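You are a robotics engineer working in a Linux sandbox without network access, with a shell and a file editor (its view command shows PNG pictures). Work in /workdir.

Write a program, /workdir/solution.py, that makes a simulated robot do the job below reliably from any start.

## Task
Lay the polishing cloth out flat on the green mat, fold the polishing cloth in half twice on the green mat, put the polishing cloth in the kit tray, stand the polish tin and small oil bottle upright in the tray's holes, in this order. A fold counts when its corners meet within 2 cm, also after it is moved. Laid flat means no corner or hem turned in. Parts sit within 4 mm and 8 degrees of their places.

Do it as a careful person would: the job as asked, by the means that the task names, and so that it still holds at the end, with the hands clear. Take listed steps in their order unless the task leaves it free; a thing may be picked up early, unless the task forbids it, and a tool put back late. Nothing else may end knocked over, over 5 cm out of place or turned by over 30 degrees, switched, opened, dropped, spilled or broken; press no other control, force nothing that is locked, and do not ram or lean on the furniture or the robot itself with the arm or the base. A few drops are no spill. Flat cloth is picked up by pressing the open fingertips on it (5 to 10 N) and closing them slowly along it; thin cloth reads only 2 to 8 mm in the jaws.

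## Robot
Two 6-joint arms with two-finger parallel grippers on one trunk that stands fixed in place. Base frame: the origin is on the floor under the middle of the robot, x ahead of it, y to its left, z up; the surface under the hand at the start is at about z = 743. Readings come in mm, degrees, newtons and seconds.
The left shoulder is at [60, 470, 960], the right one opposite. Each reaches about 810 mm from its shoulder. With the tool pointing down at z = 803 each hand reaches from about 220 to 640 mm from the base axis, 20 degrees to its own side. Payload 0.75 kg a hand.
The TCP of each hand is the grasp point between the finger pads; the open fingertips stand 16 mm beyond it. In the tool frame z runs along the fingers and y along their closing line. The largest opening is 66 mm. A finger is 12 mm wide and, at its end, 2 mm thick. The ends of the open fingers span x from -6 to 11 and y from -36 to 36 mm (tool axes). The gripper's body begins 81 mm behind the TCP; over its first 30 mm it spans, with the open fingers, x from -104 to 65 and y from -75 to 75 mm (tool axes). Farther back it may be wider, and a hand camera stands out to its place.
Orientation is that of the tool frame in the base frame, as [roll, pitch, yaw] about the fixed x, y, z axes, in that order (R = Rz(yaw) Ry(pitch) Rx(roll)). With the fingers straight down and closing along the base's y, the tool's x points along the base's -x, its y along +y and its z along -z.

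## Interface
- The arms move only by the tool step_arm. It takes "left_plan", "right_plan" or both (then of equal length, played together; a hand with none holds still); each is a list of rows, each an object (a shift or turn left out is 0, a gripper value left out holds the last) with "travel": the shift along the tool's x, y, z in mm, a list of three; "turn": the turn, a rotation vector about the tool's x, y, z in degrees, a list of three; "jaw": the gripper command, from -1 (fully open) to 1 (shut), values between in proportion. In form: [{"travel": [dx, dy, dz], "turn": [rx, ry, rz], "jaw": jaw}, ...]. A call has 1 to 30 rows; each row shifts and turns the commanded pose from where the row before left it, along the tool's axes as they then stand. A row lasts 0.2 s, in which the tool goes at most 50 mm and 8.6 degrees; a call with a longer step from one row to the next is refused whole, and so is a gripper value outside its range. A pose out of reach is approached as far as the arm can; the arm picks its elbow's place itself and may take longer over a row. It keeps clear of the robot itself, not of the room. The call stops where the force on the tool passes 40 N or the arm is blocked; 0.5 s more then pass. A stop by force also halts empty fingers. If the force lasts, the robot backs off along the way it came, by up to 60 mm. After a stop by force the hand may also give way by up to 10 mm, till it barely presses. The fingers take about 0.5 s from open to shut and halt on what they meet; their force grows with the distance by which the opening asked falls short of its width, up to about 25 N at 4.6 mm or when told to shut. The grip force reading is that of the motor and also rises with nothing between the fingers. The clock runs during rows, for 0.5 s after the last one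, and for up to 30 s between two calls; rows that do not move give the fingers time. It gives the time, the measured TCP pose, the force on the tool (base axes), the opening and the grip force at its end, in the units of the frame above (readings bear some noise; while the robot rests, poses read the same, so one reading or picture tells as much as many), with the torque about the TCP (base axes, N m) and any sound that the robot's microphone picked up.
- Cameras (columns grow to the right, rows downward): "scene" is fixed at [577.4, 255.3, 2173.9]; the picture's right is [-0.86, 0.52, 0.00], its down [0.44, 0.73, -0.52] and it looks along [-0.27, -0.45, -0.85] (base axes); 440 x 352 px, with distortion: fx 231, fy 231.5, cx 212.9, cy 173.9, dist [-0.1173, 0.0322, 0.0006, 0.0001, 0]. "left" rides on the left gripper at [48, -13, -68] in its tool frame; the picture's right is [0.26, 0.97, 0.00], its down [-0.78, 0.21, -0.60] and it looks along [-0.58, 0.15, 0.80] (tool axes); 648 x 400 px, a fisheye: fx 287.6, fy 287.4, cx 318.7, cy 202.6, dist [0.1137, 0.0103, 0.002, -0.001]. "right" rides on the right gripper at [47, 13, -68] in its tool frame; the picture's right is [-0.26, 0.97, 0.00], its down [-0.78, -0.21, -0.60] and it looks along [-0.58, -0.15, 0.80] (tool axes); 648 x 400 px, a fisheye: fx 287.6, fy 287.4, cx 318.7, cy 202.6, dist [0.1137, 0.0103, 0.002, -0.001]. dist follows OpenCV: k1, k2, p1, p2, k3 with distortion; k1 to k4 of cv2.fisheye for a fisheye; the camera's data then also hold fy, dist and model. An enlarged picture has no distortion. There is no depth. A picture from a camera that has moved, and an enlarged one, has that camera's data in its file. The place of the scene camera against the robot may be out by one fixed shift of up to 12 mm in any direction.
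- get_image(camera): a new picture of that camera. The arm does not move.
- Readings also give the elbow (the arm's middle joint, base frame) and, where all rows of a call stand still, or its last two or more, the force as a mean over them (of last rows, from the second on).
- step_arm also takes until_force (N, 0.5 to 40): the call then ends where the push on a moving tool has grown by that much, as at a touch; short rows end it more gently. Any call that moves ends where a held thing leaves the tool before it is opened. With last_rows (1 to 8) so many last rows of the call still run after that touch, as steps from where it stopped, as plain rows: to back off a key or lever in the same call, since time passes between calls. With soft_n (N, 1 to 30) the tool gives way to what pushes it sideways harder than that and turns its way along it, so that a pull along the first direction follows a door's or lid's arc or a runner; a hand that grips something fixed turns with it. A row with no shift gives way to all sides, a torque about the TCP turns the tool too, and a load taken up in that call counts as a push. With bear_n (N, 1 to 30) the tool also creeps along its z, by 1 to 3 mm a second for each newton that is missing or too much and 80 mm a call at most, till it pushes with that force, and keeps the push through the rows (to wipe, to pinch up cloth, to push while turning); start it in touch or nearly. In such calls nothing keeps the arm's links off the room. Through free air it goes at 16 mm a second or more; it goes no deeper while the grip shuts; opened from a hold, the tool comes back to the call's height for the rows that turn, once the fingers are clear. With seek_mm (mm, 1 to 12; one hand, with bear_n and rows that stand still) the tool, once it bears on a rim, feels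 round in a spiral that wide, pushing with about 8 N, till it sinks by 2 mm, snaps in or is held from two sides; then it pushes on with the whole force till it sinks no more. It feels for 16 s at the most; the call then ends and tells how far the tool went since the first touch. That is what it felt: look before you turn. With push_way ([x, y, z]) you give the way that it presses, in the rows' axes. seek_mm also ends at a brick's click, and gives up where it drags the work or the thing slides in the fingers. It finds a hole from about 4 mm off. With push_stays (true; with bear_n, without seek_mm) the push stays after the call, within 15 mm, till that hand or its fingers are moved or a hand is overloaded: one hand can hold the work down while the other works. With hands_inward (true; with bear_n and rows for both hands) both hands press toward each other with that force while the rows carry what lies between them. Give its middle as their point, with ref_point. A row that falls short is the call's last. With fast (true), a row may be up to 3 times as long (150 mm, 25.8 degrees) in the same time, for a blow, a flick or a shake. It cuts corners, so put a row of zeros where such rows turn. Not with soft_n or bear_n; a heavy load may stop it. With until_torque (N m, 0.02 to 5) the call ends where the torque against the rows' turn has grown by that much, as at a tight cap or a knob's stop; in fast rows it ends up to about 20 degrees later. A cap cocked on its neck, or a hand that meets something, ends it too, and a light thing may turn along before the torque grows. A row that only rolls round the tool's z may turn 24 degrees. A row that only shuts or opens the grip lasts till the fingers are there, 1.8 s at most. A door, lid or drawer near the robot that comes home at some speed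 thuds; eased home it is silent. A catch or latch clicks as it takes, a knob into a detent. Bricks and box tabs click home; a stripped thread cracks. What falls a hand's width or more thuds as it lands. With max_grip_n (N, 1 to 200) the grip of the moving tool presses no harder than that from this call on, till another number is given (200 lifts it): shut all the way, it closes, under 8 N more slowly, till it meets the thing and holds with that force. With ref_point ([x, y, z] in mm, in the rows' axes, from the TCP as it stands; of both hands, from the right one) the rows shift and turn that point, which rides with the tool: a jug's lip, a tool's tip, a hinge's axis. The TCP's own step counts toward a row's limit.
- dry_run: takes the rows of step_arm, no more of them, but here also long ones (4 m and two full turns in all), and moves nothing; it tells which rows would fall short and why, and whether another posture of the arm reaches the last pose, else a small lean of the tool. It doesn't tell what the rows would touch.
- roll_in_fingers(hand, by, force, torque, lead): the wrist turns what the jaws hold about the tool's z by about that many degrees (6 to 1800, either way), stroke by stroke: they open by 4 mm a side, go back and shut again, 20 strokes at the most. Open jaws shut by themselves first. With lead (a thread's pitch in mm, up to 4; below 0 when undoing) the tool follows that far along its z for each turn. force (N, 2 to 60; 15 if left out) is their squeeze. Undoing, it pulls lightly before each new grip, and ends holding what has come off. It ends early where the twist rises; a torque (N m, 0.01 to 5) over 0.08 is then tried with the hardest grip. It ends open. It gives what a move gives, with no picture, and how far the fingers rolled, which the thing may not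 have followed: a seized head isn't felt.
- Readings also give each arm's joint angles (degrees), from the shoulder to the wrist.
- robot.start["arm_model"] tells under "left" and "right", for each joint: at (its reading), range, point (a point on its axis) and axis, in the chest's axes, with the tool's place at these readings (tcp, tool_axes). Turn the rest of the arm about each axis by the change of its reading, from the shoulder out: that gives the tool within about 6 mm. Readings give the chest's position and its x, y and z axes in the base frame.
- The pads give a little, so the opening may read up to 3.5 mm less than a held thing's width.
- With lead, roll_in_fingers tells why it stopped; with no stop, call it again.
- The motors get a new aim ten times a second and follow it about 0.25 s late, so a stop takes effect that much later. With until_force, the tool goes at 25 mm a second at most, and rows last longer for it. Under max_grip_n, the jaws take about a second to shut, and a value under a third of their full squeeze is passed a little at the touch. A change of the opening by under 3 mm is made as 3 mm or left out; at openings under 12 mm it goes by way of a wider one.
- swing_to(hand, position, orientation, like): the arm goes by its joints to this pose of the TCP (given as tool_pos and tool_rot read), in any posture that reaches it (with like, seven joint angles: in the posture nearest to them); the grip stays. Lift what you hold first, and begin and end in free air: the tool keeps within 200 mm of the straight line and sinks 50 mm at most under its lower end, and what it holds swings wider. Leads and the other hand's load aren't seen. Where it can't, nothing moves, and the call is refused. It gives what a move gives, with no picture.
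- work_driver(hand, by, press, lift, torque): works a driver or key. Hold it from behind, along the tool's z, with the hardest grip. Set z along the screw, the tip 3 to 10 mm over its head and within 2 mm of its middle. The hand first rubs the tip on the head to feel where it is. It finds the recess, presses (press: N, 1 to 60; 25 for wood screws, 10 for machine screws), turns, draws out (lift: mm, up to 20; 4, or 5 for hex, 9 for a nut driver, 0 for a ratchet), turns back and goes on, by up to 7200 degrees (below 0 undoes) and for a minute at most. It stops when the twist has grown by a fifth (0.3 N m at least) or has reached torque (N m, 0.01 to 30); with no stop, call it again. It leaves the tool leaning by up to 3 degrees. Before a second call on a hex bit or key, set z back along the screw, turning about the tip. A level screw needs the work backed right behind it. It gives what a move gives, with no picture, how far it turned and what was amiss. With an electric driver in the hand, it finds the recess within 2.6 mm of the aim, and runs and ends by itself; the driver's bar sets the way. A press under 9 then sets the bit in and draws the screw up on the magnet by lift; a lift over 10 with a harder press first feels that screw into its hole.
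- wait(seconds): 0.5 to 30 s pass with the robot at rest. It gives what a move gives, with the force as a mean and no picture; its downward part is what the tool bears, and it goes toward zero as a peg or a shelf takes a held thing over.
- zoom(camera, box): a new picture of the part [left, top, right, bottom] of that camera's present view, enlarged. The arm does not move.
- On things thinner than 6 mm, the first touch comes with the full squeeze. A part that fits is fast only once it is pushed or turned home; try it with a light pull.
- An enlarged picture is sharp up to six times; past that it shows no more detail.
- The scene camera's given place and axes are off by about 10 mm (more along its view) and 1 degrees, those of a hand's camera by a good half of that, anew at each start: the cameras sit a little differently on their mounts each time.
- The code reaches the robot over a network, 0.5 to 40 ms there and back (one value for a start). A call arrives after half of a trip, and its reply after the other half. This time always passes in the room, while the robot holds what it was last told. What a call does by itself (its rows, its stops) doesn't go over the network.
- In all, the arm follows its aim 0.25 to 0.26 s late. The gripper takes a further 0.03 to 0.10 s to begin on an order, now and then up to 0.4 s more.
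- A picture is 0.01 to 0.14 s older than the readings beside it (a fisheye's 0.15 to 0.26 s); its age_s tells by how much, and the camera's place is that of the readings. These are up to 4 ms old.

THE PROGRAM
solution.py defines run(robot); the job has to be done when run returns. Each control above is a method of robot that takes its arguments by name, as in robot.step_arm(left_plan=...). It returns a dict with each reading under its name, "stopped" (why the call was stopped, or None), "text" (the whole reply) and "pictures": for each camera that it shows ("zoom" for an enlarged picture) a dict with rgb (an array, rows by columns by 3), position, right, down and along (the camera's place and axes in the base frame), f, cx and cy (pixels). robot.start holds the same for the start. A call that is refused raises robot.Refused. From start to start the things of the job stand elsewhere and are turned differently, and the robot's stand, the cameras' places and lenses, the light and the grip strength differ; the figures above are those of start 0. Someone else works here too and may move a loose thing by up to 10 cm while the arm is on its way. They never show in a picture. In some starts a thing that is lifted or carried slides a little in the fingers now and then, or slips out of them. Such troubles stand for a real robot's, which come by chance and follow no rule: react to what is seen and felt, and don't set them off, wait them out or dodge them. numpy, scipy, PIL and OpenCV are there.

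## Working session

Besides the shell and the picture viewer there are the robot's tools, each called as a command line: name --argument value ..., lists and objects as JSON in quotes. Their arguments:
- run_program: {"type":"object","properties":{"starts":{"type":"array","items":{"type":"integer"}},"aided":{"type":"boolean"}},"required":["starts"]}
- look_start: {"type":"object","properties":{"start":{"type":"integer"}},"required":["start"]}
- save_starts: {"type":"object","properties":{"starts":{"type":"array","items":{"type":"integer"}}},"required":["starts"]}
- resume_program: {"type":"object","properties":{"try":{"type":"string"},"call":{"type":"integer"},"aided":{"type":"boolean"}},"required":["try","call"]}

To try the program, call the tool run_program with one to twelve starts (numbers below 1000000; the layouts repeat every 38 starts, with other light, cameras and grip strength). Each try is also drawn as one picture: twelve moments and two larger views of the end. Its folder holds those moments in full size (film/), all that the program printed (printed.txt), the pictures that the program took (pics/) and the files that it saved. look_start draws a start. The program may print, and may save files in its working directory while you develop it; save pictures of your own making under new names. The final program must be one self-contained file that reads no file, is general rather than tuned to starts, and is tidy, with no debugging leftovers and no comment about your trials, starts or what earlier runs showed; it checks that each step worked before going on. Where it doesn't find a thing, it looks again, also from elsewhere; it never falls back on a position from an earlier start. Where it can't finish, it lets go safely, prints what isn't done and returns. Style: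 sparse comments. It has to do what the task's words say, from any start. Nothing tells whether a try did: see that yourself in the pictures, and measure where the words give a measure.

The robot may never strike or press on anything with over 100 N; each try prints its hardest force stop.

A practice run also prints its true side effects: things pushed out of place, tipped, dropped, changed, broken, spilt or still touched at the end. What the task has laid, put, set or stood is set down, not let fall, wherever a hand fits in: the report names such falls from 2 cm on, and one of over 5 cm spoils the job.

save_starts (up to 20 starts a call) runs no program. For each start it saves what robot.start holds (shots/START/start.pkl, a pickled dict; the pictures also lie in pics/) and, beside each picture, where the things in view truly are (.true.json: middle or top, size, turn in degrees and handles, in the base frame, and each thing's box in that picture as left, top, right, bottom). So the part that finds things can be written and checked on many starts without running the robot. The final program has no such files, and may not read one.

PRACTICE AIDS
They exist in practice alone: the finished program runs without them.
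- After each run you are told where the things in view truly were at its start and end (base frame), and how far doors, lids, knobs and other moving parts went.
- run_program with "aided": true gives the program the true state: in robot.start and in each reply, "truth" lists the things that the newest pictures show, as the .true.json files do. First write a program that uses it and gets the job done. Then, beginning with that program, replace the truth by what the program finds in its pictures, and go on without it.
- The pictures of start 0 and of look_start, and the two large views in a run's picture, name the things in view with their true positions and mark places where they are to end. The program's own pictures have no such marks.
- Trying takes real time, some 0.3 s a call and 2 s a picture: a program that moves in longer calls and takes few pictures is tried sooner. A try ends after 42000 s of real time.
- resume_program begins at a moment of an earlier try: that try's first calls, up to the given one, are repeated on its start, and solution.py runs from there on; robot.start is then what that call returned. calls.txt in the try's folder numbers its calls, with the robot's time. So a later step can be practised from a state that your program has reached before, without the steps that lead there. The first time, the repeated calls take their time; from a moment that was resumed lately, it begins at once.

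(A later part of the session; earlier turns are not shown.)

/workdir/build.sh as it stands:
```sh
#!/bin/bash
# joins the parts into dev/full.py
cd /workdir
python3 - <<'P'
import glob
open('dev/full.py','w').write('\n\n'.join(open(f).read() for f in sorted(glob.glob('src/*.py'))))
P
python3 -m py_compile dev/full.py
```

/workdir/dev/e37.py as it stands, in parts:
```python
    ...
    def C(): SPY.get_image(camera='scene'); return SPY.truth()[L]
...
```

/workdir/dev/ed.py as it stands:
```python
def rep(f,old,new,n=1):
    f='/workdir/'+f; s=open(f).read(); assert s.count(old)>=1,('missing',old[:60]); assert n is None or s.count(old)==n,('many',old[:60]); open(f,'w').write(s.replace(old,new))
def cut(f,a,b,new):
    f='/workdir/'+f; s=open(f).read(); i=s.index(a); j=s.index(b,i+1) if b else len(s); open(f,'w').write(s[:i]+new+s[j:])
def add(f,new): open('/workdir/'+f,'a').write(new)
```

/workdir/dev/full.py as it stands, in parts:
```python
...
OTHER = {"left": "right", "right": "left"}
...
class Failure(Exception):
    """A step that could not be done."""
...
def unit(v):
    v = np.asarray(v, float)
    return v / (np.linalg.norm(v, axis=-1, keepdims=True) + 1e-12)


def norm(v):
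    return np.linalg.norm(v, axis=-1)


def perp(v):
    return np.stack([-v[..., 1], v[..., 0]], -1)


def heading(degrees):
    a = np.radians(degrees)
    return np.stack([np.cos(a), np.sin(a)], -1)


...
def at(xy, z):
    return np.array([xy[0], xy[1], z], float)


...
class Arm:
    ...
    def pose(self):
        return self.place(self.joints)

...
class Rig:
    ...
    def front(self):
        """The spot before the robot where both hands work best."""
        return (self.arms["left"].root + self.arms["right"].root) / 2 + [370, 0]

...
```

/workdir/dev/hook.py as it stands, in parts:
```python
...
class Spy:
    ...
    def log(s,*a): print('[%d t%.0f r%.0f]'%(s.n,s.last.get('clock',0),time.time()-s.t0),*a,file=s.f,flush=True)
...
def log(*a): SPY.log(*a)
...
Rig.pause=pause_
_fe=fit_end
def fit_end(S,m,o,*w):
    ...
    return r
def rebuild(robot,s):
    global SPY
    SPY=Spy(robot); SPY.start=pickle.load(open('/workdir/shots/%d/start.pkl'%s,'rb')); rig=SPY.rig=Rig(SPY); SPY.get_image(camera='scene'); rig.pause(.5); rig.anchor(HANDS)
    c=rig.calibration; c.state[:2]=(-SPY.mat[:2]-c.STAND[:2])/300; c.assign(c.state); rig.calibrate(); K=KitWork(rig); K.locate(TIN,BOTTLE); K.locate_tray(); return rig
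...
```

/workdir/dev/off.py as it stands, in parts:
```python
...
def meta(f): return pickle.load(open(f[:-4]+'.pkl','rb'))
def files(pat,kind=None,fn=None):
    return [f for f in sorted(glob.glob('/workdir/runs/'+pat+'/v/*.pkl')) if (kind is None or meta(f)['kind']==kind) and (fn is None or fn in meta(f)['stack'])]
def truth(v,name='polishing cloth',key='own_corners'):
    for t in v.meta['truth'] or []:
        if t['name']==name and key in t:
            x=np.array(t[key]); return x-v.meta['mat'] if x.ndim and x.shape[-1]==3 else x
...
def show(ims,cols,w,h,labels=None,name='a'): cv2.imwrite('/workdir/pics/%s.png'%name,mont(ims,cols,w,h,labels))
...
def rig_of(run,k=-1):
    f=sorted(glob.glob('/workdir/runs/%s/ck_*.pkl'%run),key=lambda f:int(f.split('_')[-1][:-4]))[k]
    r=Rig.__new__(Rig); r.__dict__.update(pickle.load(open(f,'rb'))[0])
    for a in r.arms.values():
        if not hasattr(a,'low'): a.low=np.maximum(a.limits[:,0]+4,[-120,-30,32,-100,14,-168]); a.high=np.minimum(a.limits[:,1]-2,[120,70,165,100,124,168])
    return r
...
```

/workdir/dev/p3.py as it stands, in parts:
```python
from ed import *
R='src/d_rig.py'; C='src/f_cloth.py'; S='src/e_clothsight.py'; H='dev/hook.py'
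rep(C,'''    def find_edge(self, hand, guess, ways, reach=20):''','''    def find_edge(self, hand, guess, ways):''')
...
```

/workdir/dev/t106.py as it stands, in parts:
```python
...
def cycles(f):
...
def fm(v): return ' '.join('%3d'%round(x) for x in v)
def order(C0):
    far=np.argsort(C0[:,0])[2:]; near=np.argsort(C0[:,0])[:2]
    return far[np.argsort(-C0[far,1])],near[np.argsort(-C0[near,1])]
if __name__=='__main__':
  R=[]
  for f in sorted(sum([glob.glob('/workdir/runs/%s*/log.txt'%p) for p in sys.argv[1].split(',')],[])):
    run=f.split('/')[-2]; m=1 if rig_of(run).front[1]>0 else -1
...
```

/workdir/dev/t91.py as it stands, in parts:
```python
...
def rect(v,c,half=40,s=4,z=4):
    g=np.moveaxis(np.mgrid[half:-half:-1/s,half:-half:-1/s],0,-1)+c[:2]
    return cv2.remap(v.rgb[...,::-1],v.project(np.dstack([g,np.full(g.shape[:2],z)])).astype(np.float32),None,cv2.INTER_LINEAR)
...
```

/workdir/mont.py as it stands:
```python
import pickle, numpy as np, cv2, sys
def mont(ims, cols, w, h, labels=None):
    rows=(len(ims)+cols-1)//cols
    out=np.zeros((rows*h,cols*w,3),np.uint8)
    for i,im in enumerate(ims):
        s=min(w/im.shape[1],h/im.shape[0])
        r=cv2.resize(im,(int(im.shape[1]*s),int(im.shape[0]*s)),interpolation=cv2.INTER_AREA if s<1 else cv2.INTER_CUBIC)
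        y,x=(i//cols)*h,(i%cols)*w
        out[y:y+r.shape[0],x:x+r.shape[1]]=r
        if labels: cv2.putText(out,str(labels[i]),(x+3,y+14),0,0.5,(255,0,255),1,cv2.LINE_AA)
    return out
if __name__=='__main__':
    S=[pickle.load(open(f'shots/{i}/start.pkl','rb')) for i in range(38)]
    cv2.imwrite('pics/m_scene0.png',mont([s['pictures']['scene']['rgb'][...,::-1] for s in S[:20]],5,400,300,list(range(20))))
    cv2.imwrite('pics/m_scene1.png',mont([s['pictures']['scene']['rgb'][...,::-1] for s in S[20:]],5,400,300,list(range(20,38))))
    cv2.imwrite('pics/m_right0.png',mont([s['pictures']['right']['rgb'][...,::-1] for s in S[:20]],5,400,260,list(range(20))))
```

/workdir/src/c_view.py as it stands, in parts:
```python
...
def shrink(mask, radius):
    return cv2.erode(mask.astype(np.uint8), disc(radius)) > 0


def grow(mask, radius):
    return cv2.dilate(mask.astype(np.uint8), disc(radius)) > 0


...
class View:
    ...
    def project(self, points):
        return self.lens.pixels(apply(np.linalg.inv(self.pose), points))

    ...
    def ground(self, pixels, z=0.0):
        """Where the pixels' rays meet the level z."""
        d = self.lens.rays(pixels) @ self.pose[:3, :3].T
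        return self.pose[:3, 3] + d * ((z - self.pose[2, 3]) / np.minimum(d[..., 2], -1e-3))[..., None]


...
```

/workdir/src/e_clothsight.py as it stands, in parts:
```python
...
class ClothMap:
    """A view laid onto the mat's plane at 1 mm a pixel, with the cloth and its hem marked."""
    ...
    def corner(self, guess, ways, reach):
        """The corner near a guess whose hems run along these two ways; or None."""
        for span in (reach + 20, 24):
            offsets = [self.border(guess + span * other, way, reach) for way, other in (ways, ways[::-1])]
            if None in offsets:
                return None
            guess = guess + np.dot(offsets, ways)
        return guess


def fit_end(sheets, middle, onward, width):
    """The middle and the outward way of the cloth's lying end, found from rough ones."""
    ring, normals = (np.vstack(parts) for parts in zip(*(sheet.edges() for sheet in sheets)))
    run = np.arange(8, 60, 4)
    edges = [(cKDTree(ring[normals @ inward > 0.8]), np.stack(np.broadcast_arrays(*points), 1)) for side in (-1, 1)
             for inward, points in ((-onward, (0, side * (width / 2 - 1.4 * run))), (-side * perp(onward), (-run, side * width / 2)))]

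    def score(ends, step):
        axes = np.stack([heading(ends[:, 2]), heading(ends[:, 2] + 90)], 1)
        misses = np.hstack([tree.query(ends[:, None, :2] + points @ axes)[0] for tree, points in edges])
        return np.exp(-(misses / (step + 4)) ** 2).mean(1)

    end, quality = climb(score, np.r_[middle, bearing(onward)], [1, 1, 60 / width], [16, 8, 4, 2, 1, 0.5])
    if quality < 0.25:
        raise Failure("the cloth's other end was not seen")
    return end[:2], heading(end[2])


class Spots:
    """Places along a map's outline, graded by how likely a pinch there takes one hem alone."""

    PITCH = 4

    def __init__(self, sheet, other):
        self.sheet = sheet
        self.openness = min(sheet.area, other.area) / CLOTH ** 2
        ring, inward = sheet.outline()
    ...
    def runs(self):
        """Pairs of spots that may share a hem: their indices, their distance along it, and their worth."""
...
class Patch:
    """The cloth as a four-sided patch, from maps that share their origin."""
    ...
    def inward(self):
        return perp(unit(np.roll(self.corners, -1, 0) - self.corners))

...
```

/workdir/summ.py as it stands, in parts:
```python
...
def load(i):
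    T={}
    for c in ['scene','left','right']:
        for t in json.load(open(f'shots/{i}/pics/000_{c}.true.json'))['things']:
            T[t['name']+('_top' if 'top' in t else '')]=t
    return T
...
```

```bash
cd /workdir/dev; sed -n 75,100p ../src/c_view.py; cat > t120.py <<'E'
# cases of packets with their two looks
from t106 import *
from t91 import rect
def packets(runs,lim=50):
    for f in sorted(sum([glob.glob('/workdir/runs/%s*/log.txt'%p) for p in runs.split(',')],[])):
        run=f.split('/')[-2]; cs=cycles(f)
        if not cs: continue
        m=1 if rig_of(run).front[1]>0 else -1; F=files(run)
        for c in cs:
            A,B=order(c['flat']); b=c['var'][:1]=='B'; i=int((m>0)!=b); L=[A[i],B[i],B[1-i],A[1-i]]
            for k in ('packet','packed'):
                if k not in c or b: continue
                D=c[k][L]; N=c['ns'][k]
                if norm(D[:,None]-D).max()>lim: continue
                G=[g for g in F if N-14<int(g.split('/')[-1][:4])<=N and meta(g)['kind']=='zoom' and 'inspect' in meta(g)['stack']][-2:]
                if len(G)==2: yield run.replace('start','')+'/%d'%N,k,m,D,G
def field(s):
    labels,_=ndimage.label(shrink(s.cloth&(s.hem<.5),1)); return grow(labels==np.argmax(np.bincount(labels[labels>0])),1)
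if __name__=='__main__':
    ims=[];lab=[]
    for name,k,m,D,G in itertools.islice(packets(sys.argv[1]),*eval(sys.argv[2])):
        c=D.mean(0)
        for g in G:
            v=load(g); s=ClothMap(v,c); im=rect(v,c,40,3,2); Fd=field(s); pts=np.argwhere(Fd&~shrink(Fd,1))+s.origin
            for p in pts: u=(c[:2]+40-p)*3; cv2.circle(im,(int(u[1]),int(u[0])),0,(255,0,0),-1)
            for j,p in enumerate(v.ground(v.project(D),2)): u=(c[:2]+40-p[:2])*3; cv2.circle(im,(int(u[1]),int(u[0])),3,[(0,0,0),(255,255,255),(255,255,0),(255,0,255)][j],-1)
            ims.append(im); lab.append(name+' %.0f'%norm(D[:,None]-D).max())
    show(ims,6,240,240,lab)
E
python t120.py 114 '(0,12)'
```

```text
    def project(self, points):
        return self.lens.pixels(apply(np.linalg.inv(self.pose), points))

    def sample(self, layer, points):
        index = np.moveaxis(self.project(points)[..., ::-1], -1, 0)
        return ndimage.map_coordinates(layer, index, order=1, mode="nearest")

    def ground(self, pixels, z=0.0):
        """Where the pixels' rays meet the level z."""
        d = self.lens.rays(pixels) @ self.pose[:3, :3].T
        return self.pose[:3, 3] + d * ((z - self.pose[2, 3]) / np.minimum(d[..., 2], -1e-3))[..., None]


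def grid_points(view):
    """Points on the mat's printed lines: pixels, normals and weights."""
    grey = blur(np.log(view.rgb.sum(2, dtype=np.float32) + 10), 1.5)
    gy, gx = np.gradient(grey)
    gxy, gxx = np.gradient(gx)
    gyy = np.gradient(gy, axis=0)
    spread = np.hypot(gxx - gyy, 2 * gxy)
    curve = (spread - gxx - gyy) / 2
    strength = np.minimum(curve, spread)
    normal = heading(np.degrees(np.arctan2(-2 * gxy, gyy - gxx)) / 2)
    offset = (gx * normal[..., 0] + gy * normal[..., 1]) / np.maximum(curve, 1e-6)
    keep = shrink(grow(view.mat, 1), 5) & (np.abs(offset) < 0.6) & (strength > 0)
    keep[:3] = keep[-3:] = keep[:, :3] = keep[:, -3:] = False
```

View /workdir/pics/a.png

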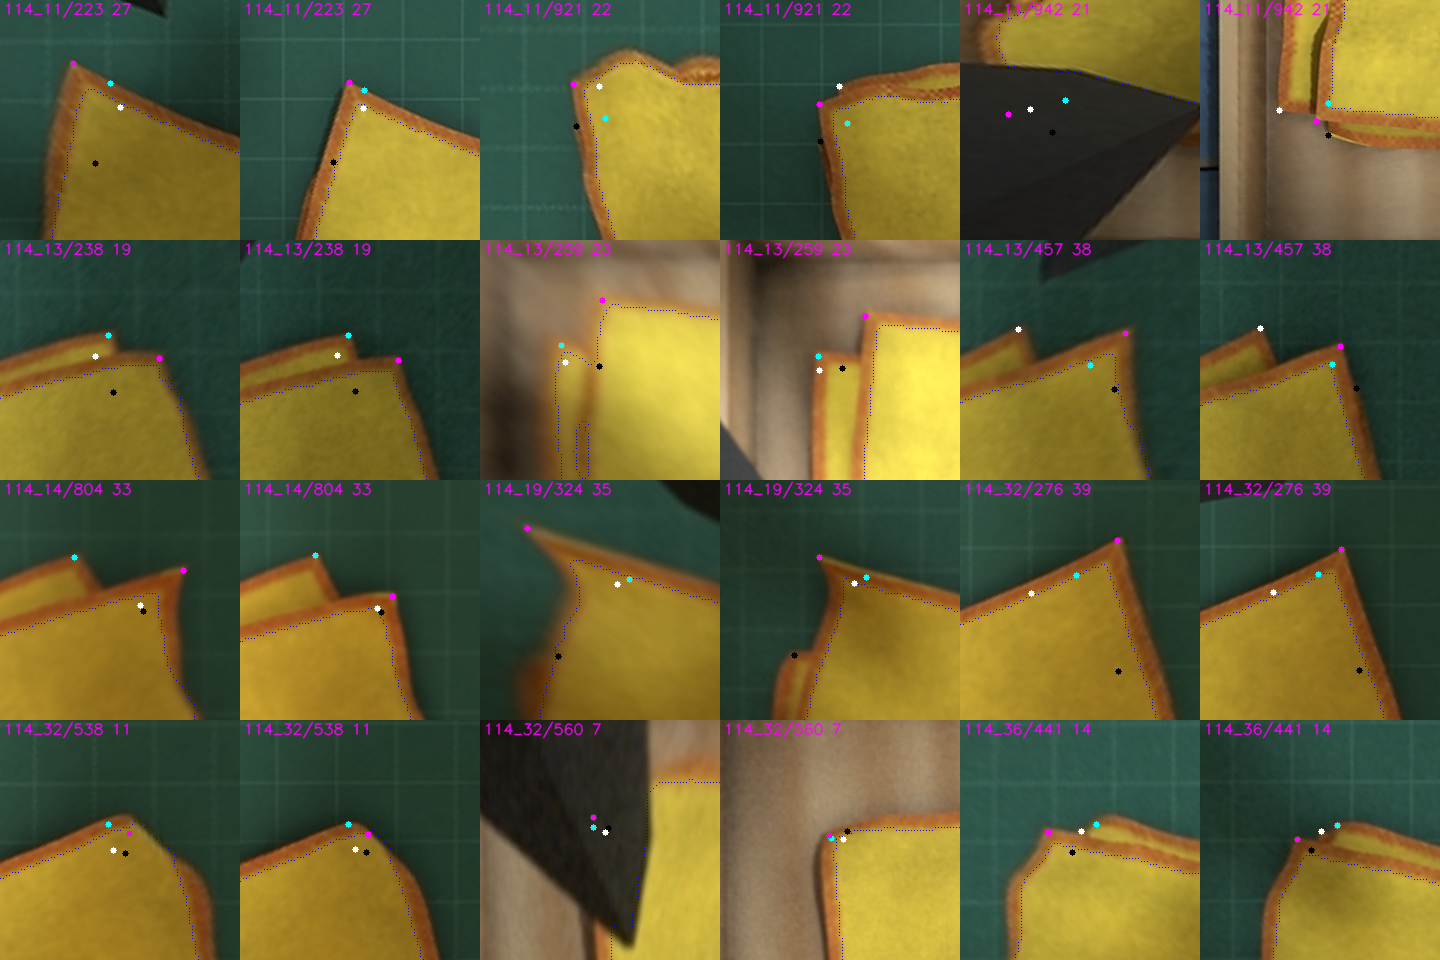

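```bash
cd /workdir/dev; cat > t121.py <<'E'
from t120 import *
R=[]
for name,k,m,D,G in packets(sys.argv[1]):
    c=D.mean(0); S=[ClothMap(load(g),c) for g in G]; P=Patch(S[1:]) 
    way=heading(20*m) if k=='packet' else heading(90)
    s=np.argmax(P.inward@way); u=P.inward[s]; w=-m*perp(u); diag=unit(u+w)
    tips=[]
    for sh in S:
        pts=np.argwhere(field(sh))+sh.origin; d=pts@diag; tips.append(pts[d>d.max()-1.5].mean(0)+6.5*diag)
    eyes=[sh.view.pose[:3,3] for sh in S]; sl=[(e[:2]-t)/(e[2]-2) for e,t in zip(eyes,tips)]
    z=-(tips[0]-tips[1])@(sl[0]-sl[1])/norm(sl[0]-sl[1])**2; res=norm(tips[0]-tips[1]+z*(sl[0]-sl[1])); p=at(tips[1]+z*sl[1],z+2)
    ring=P.ring; lat=(p[:2]-ring)@w
    apex=[(ring[(lat>a)&(lat<a+25)]@u).min() for a in (8,35,60,110)]
    tl=D[:,:2]@u; sil=np.array([ring[np.argmax(ring@(np.cos(a)*u+np.sin(a)*w))] for a in np.radians([20,45,70])])
    R.append('%s %-12s M%2.0f tiperr'%(k,name,norm(D[:,None]-D).max())+fm([(p-D[3])[:2]@u,(p-D[3])[:2]@w,(p-D[3])[2],res])+' sum'+fm([tl[0]+tl[3]-2*a for a in apex])+' in%4.0f'%(tl[1]+tl[2]-2*apex[1])+' u'+fm(tl[:3]-tl[3])+' w'+fm((D[:3,:2]-D[3,:2])@w)+' z'+fm(D[:,2])+' sil'+fm(((sil-D[3,:2])@np.c_[u,w]).ravel()))
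print('\n'.join(sorted(R)))
E
python t121.py 106,109,114
```

```text
Traceback (most recent call last):
  File "/workdir/dev/t121.py", line 9, in <module>
    pts=np.argwhere(field(sh))+sh.origin; d=pts@diag; tips.append(pts[d>d.max()-1.5].mean(0)+6.5*diag)
                    ~~~~~^^^^
  File "/workdir/dev/t120.py", line 18, in field
    labels,_=ndimage.label(shrink(s.cloth&(s.hem<.5),1)); return grow(labels==np.argmax(np.bincount(labels[labels>0])),1)
                                                                              ~~~~~~~~~^^^^^^^^^^^^^^^^^^^^^^^^^^^^^^^
ValueError: attempt to get argmax of an empty sequence
```

```bash
cd /workdir/dev; sed -i 's/; P=Patch(S\[1:\]) $/\n    if min(s.area for s in S)<5000: print("small",name,k,[s.area for s in S]); continue\n    P=Patch(S[1:])/' t121.py; python t121.py 106,109,114
```

```text
small 106_13/400 packet [np.int64(0), np.int64(28091)]
small 106_25/1202 packet [np.int64(29507), np.int64(0)]
small 106_36/335 packet [np.int64(30256), np.int64(0)]
packed 106_13/441   M22 tiperr  0 166   5   2 sum323 323 321 323 in 340 u-11   0   6 w -9  -3   5 z  3  10   7  12 sil  4 169   3 171  -1 173
packed 106_26/827   M32 tiperr 10 155  -4   2 sum307 303 304 306 in 336 u 10  23  20 w  0   1   2 z  5   3  14  25 sil 20 145  18 149  -3 160
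packed 114_11/942   M21 tiperr -2  -1   4  10 sum319 317 312 318 in 334 u -2  16  -1 w  4  -4  -7 z 10   4   7  16 sil 16  -7  16  -7  -2   4
packed 114_13/259   M23 tiperr -2  -1   3   7 sum324 319 314 319 in 342 u  9  16  16 w-14 -16 -12 z  3   6   7   9 sil 16 -12  16 -11  -1   5
packed 114_32/560   M 7 tiperr -1  -2  10  13 sum323 321 320 323 in 322 u -5  -4   0 w  3   0   0 z  3   4   5   7 sil  3  -2   0   2  -3   4
packed 114_36/1252  M20 tiperr  0  -2  -3   0 sum320 315 310 313 in 332 u  6  15   7 w -9 -12  -4 z  9  10  12  17 sil 16 -14   6  -1   5  -1
packed 114_36/462   M16 tiperr  0  -2   0   0 sum315 313 309 317 in 325 u  9   9  13 w -3  -4  -9 z  3   5   7  10 sil 14 -12  13 -11  -1  -3
packed 114_5/436    M19 tiperr  0   1   3   0 sum318 313 305 318 in 327 u  4   8  10 w  6   6  -5 z  3   4  17  12 sil 17  -4  13   1   6   7
packet 106_26/786   M16 tiperr -3 159   5   0 sum257 257 257 257 in 272 u-13   3  -1 w -5  -2  -4 z  4   2  10  11 sil  2 171   1 172  -1 173
packet 109_0/525    M29 tiperr -1  -2   0   0 sum309 307 307 309 in 329 u-24  -1  -2 w-10   0  -2 z  1   1   3  14 sil  5   7   4   8   3   9
packet 109_10/245   M34 tiperr  2  -1  -2   0 sum316 315 315 317 in 344 u -3  -1  26 w -3  -5 -18 z  1   3   1  13 sil 26 -20   5   7   4   8
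packet 109_10/663   M13 tiperr -3  -3  14   2 sum311 310 310 312 in 321 u -6   2   4 w -5 -12  -5 z  1   1   1   4 sil  3   3   1   6  -4  10
packet 109_2/252    M24 tiperr -1  -1   2   0 sum315 314 315 317 in 333 u-20  -4   2 w  1 -11  -4 z  1   5   7   8 sil  3   3   2   5   0   6
packet 109_20/202   M35 tiperr -1  -1   0   1 sum312 312 311 313 in 329 u-20 -12  10 w 17  10  -3 z  1   7   1  10 sil  9  -4   2   7 -11  12
packet 109_21/458   M16 tiperr -1   0   2   0 sum318 318 317 319 in 325 u-14  -7   0 w  6   0  -1 z  1   1   2   5 sil  2   1   0   3   0   4
packet 109_25/814   M27 tiperr -1  -4   6   0 sum307 306 307 307 in 332 u-22   0   4 w-15 -16  -7 z  1   1   4   2 sil  4  -7   1  -1  -1   0
packet 109_6/365    M39 tiperr -3  -2   5   0 sum304 303 303 305 in 333 u-34  -2  -1 w 15   1  -7 z  1   1   5   5 sil  1   2   0   3 -38  19
packet 109_7/420    M16 tiperr -1  -3   1   0 sum321 320 319 321 in 329 u-11  -1  -1 w -3  -4  -7 z  1   2   5  13 sil  5   5   4   7   4   7
packet 114_11/223   M27 tiperr -1   0  -2   0 sum310 307 305 310 in 329 u-21  -2   2 w  6   2   0 z  1   3   8  16 sil  5   9   4   9   4   9
packet 114_11/921   M22 tiperr  0  -2   3   0 sum302 304 303 303 in 320 u-11  10  -4 w  3  -2  -5 z  8   2   4  10 sil 10  -5   5   4   3   5
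packet 114_13/238   M19 tiperr  0  -3   3   0 sum314 313 312 314 in 340 u -5   8  13 w-15 -17 -13 z  1   1   2   3 sil 14 -14   2   0   1   1
packet 114_13/457   M38 tiperr  0   0  -1   0 sum315 314 315 315 in 342 u-11  17  -1 w  8 -17   3 z  1   1   1  12 sil 17 -19   4   6   3   7
packet 114_14/804   M33 tiperr  4   2  -6   0 sum313 311 311 313 in 338 u  1   2  26 w  4   3 -11 z  3   4   1  18 sil 25 -12   6  10   5  10
packet 114_19/324   M35 tiperr  2  -1  -5   1 sum295 294 294 294 in 329 u-26   3   6 w 12   0  -3 z  1   1   1  17 sil  8  11   7  12   7  12
packet 114_32/276   M39 tiperr -1  -1  -1   0 sum307 306 307 309 in 338 u-36  -2  -2 w  0 -18  -2 z  1   1   1  11 sil  3   6   3   7   1   8
packet 114_32/538   M11 tiperr  3   3   4   2 sum318 316 315 320 in 324 u -5  -3   6 w -1  -4  -4 z  1   1   2   3 sil  6  -3   4   0 -12   9
packet 114_36/1231  M15 tiperr -2  -2   1   0 sum316 316 316 318 in 329 u -7   7  -1 w -5  -9   1 z  9  10  13  19 sil  8  14   8  15   7  16
packet 114_36/441   M14 tiperr -1  -2   3   0 sum313 313 312 314 in 330 u  1   8  10 w  0  -2  -8 z  1   2   3   8 sil 13 -10   3   6   2   6
packet 114_5/414    M23 tiperr -2  -1   3   0 sum321 319 317 325 in 330 u -9  -2   3 w  9   7  -4 z  1   1  15  14 sil  9   6   4  11   2  13
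packet 114_5/810    M38 tiperr -1  -2   4   0 sum320 321 320 321 in 346 u-13  15  -2 w-10 -35  -3 z  6   1   1   5 sil  2   2   1   3   0   4
packet 114_8/1020   M42 tiperr -2  -1   2   1 sum292 291 291 292 in 322 u-37  -5  -1 w 13   3  -7 z  6   5   3   9 sil  2   3   1   5  -1   6
packet 114_8/395    M46 tiperr -1  -2   5   1 sum297 295 297 298 in 321 u-21 -12  16 w 13   7 -14 z  2   8   1   3 sil 15 -17   0   1 -12   9
```

```bash
cd /workdir/dev; cat > t122.py <<'E'
from t120 import *
R=[]
for name,k,m,D,G in packets(sys.argv[1]):
    if k!='packet': continue
    c=D.mean(0); S=ClothMap(load(G[1]),c); P=Patch([S]); s=np.argmax(P.inward@heading(20*m)); u=P.inward[s]; w=-m*perp(u)
    lat=(D[3,:2]-P.ring)@w; apex=(P.ring[(lat>35)&(lat<60)]@u).min(); l1=D[0,:2]@u-apex
    o=apex*u+(D[3,:2]@w)*w; a,b=np.meshgrid(np.arange(-15,185,.5),np.arange(30,-35,-.5)); g=o+a[...,None]*u+b[...,None]*w; ims=[]
    for f in G[1:]:
        v=load(f); im=cv2.remap(v.rgb[...,::-1],v.project(np.dstack([g,np.full(a.shape,3)])).astype(np.float32),None,cv2.INTER_LINEAR)
        for j,p in enumerate(v.ground(v.project(D),3)): cv2.circle(im,(int(((p[:2]-o)@u+15)*2),int((30-(p[:2]-o)@w)*2)),3,[(0,0,0),(255,255,255),(255,255,0),(255,0,255)][j],-1)
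        ims.append(im)
    R.append((l1,name,np.vstack(ims)))
R.sort(key=lambda r:r[0]); show([r[2] for r in R],4,400,130,['%s %.0f'%(r[1],r[0]) for r in R])
E
python t122.py 109,114
```

```text
(no output)
```

View /workdir/pics/a.png

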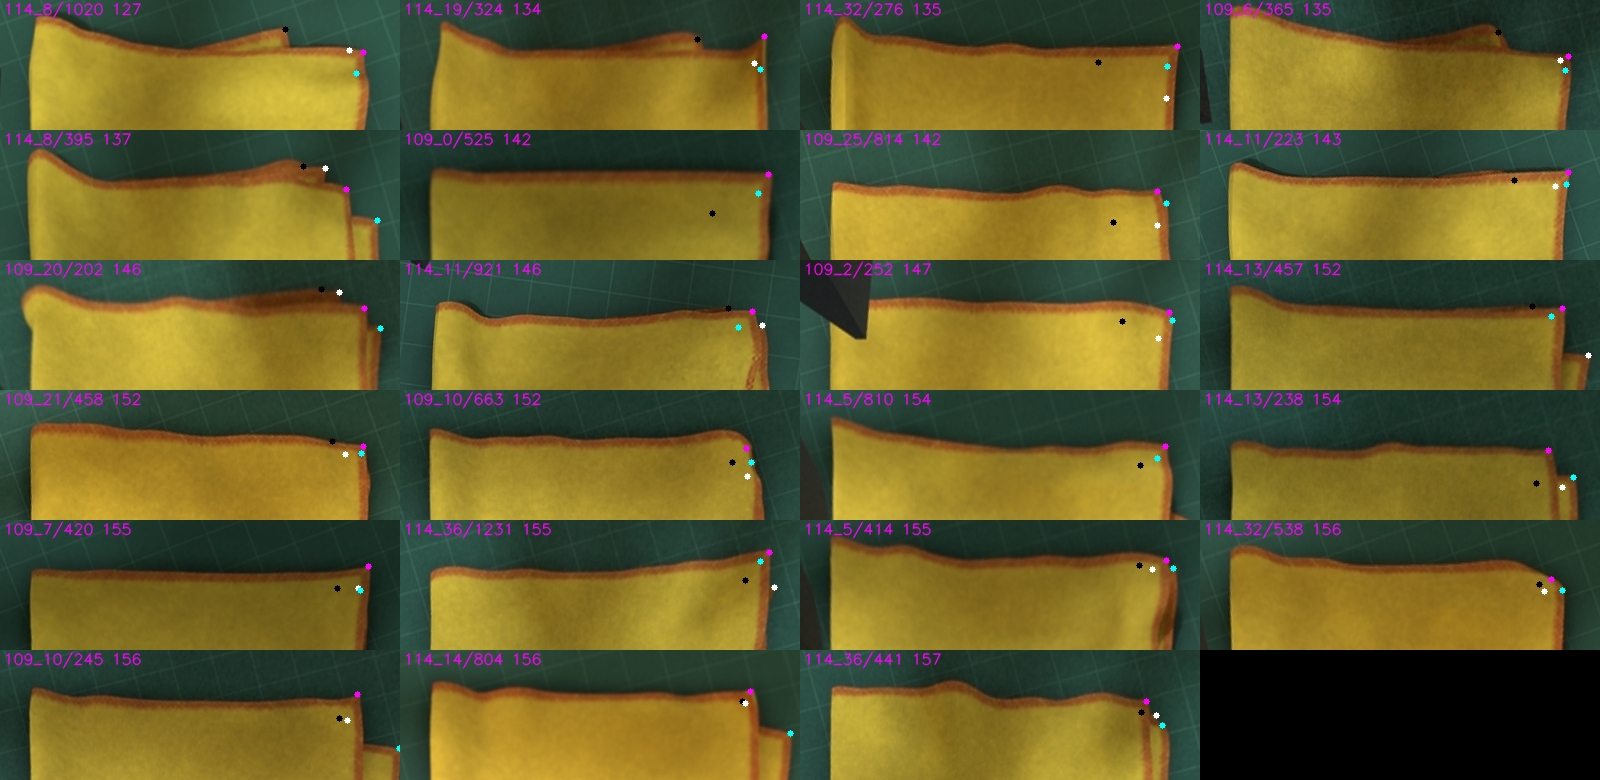

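```bash
cd /workdir/dev; python - <<'E'
from off import *
F=[f for f in files('116_*','look') if meta(f)['stack'][-1]=='trial'][:12]; ims=[];lab=[]
for f in F:
    v=load(f); im=v.rgb[...,::-1].copy()
    for u in v.project(truth(v)): cv2.circle(im,(int(u[0]),int(u[1])),3,(255,0,255),1)
    ims.append(im); lab.append(v.name)
show(ims,3,500,310,lab)
E
```

```text
(no output)
```

View /workdir/pics/a.png

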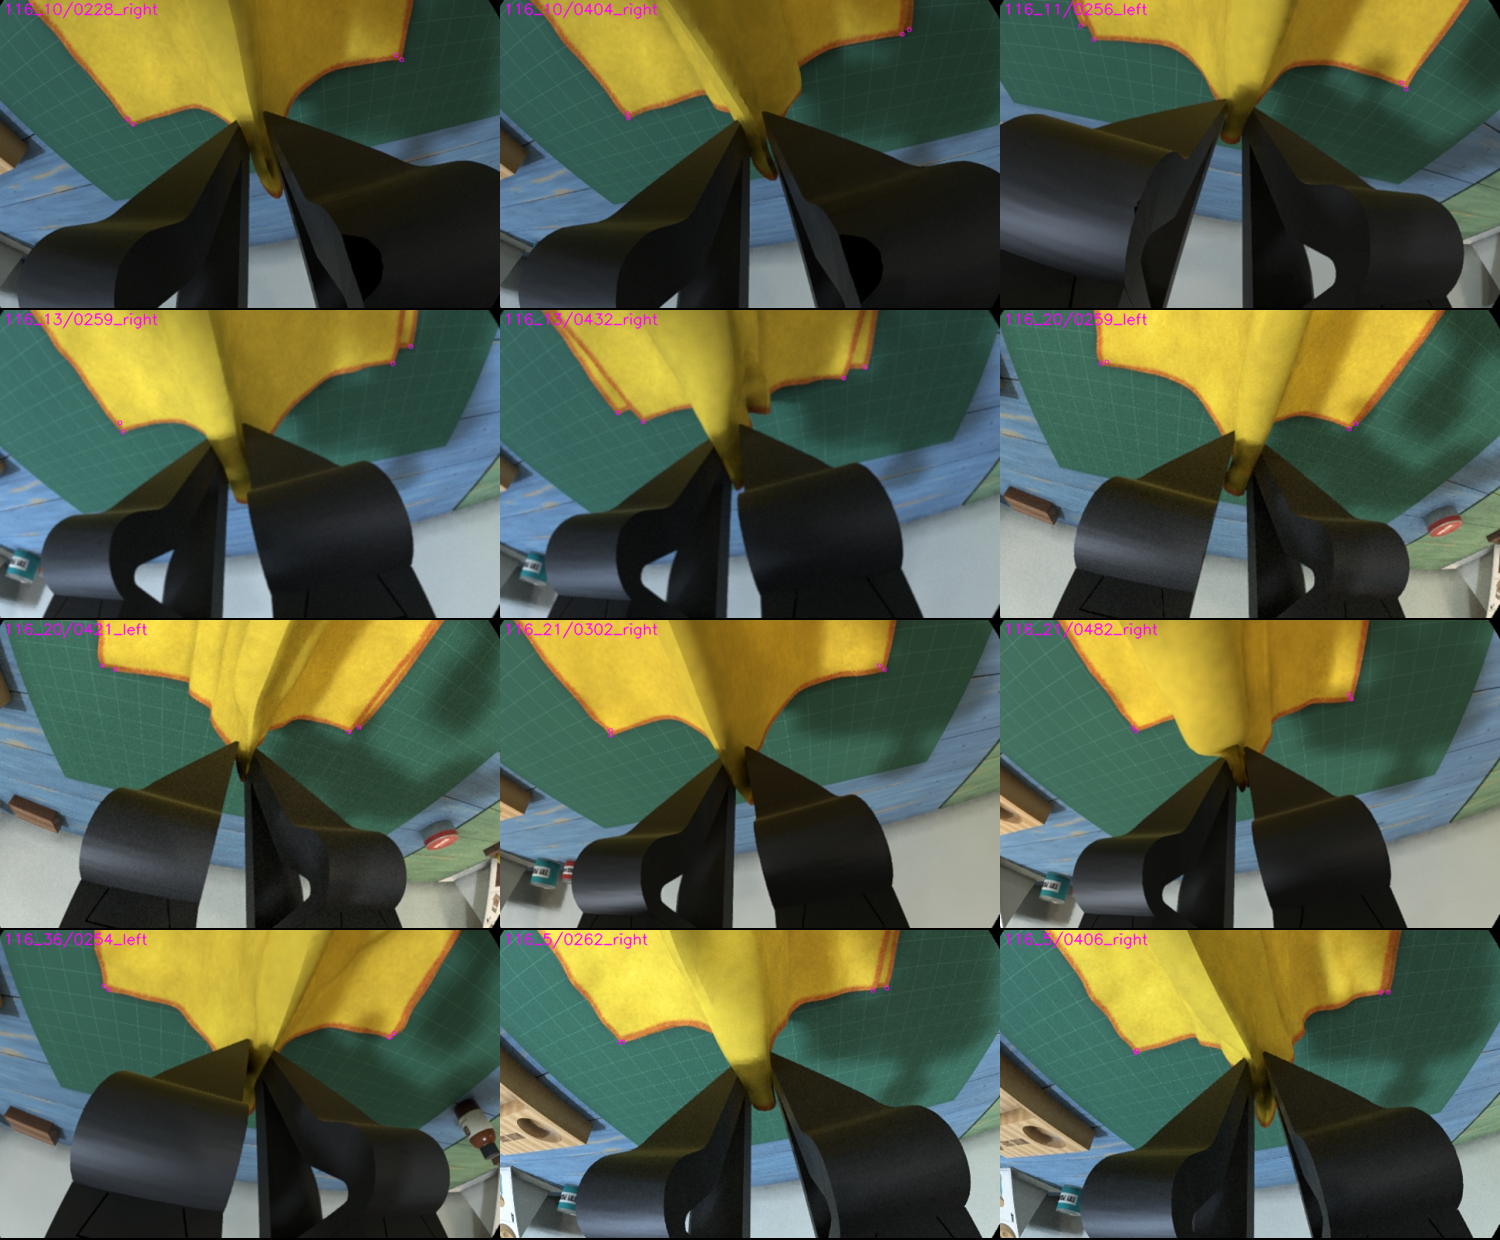

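```bash
cd /workdir/dev; python - <<'E'
from ed import *
cut('src/e_clothsight.py','def fit_end(','class Spots','')
cut('dev/hook.py','_fe=fit_end','def rebuild','')
rep('src/e_clothsight.py','''            guess = guess + np.dot(offsets, ways)
        return guess
''','''            guess = guess + np.dot(offsets, ways)
        return guess

    def tips(self, guess, ways):
        """Where layers end near a guess, in a corner that points out along two ways.

        Gives the top layer's corner, then the outermost points of all layers along either way."""
        labels, count = ndimage.label(shrink(self.cloth & (self.hem < 0.5), 1))
        top = grow(labels == 1 + np.argmax(np.bincount(labels.ravel(), minlength=2)[1:]), 1)
        tips = []
        for mask, mix, hem in ((top, (1, 1), 7.5), (self.cloth, (3, 1), -1.5), (self.cloth, (1, 3), -1.5)):
            points, way = np.argwhere(mask) + self.origin, unit(mix @ ways)
            points = points[norm(points - guess) < 55]
            if not len(points):
                raise Failure("the cloth's corners were not seen")
            tips.append(points[points @ way > (points @ way).max() - 1.2].mean(0) + hem * way)
        return np.array(tips)
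''')
rep('src/e_clothsight.py','labels, count = ndimage.label(shrink(self.cloth &','labels, _ = ndimage.label(shrink(self.cloth &')
E
../build.sh; cat > t123.py <<'E'
from t106 import *
for f in [f for f in files('116_*','look') if meta(f)['stack'][-1]=='trial']:
    v=load(f); h=v.meta['hand']; A=v.meta['arms']; p=A[h][0][:3,3]; out=unit((p-A[OTHER[h]][0][:3,3])[:2]); u=perp(out); C=truth(v); S=ClothMap(v,p); o=v.name
    for s in (-1,1):
        ways=np.array([s*u,out]); T=(S.tips(p[:2]+110*s*u,ways)-p[:2])@ways.T; D=C[(C[:,:2]-p[:2])@ways[0]>0]; E=(D[:,:2]-p[:2])@ways.T; k=np.argmin(norm(E-T[0]))
        o+=' | top'+fm(T[0])+' true'+fm([*E[k],D[k,2]])+' prot'+fm([T[1,0]-T[0,0],E[1-k,0]-E[k,0]])
    print(o)
E
python t123.py
```

```text
116_10/0228_right | top107  28 true104  26   2 prot -3   1 | top110  23 true105  20   1 prot -2   0
116_10/0404_right | top103  16 true 99  14   4 prot -3   0 | top102   4 true106   0   3 prot  2  -9
116_11/0256_left | top110  16 true109  17   1 prot  6   9 | top122  -5 true117  -7   1 prot -1   0
116_13/0259_right | top106  20 true105  19   3 prot -2  -2 | top118  14 true116  14   1 prot 10  13
116_13/0432_right | top 86  18 true 85  19   1 prot 14  14 | top 81  21 true 78  22   1 prot 14  17
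116_20/0259_left | top111  12 true109   9   3 prot -2  -4 | top 97  19 true 95  18   4 prot  2   5
116_20/0421_left | top113  11 true109   9   4 prot -2  -9 | top 94  10 true 92  10   3 prot  4   7
116_21/0302_right | top113  13 true109   9   1 prot -2  -2 | top113  12 true110   9   5 prot -3  -3
116_21/0482_right | top 90   8 true 92   5   1 prot -2  -5 | top 90  31 true 86  28   5 prot -2   0
116_36/0254_left | top110  21 true109  18   2 prot -2  -3 | top119   5 true114   2   5 prot  2   5
116_5/0262_right | top110   5 true109   5   3 prot -2  -1 | top 93  13 true 89  13   4 prot  8  13
116_5/0406_right | top104  16 true104  16   2 prot -2  -2 | top 98  23 true 95  21   4 prot  3   8
116_7/0328_right | top109  11 true106   6   1 prot -3  -2 | top105  15 true102  13   6 prot -2  -1
116_7/0506_right | top100  26 true 96  23   5 prot  6  11 | top107  32 true105  33   1 prot 13  11
116_8/0455_left | top 94  30 true 90  27   8 prot  9  13 | top106  31 true101  28   4 prot -1  -3
```

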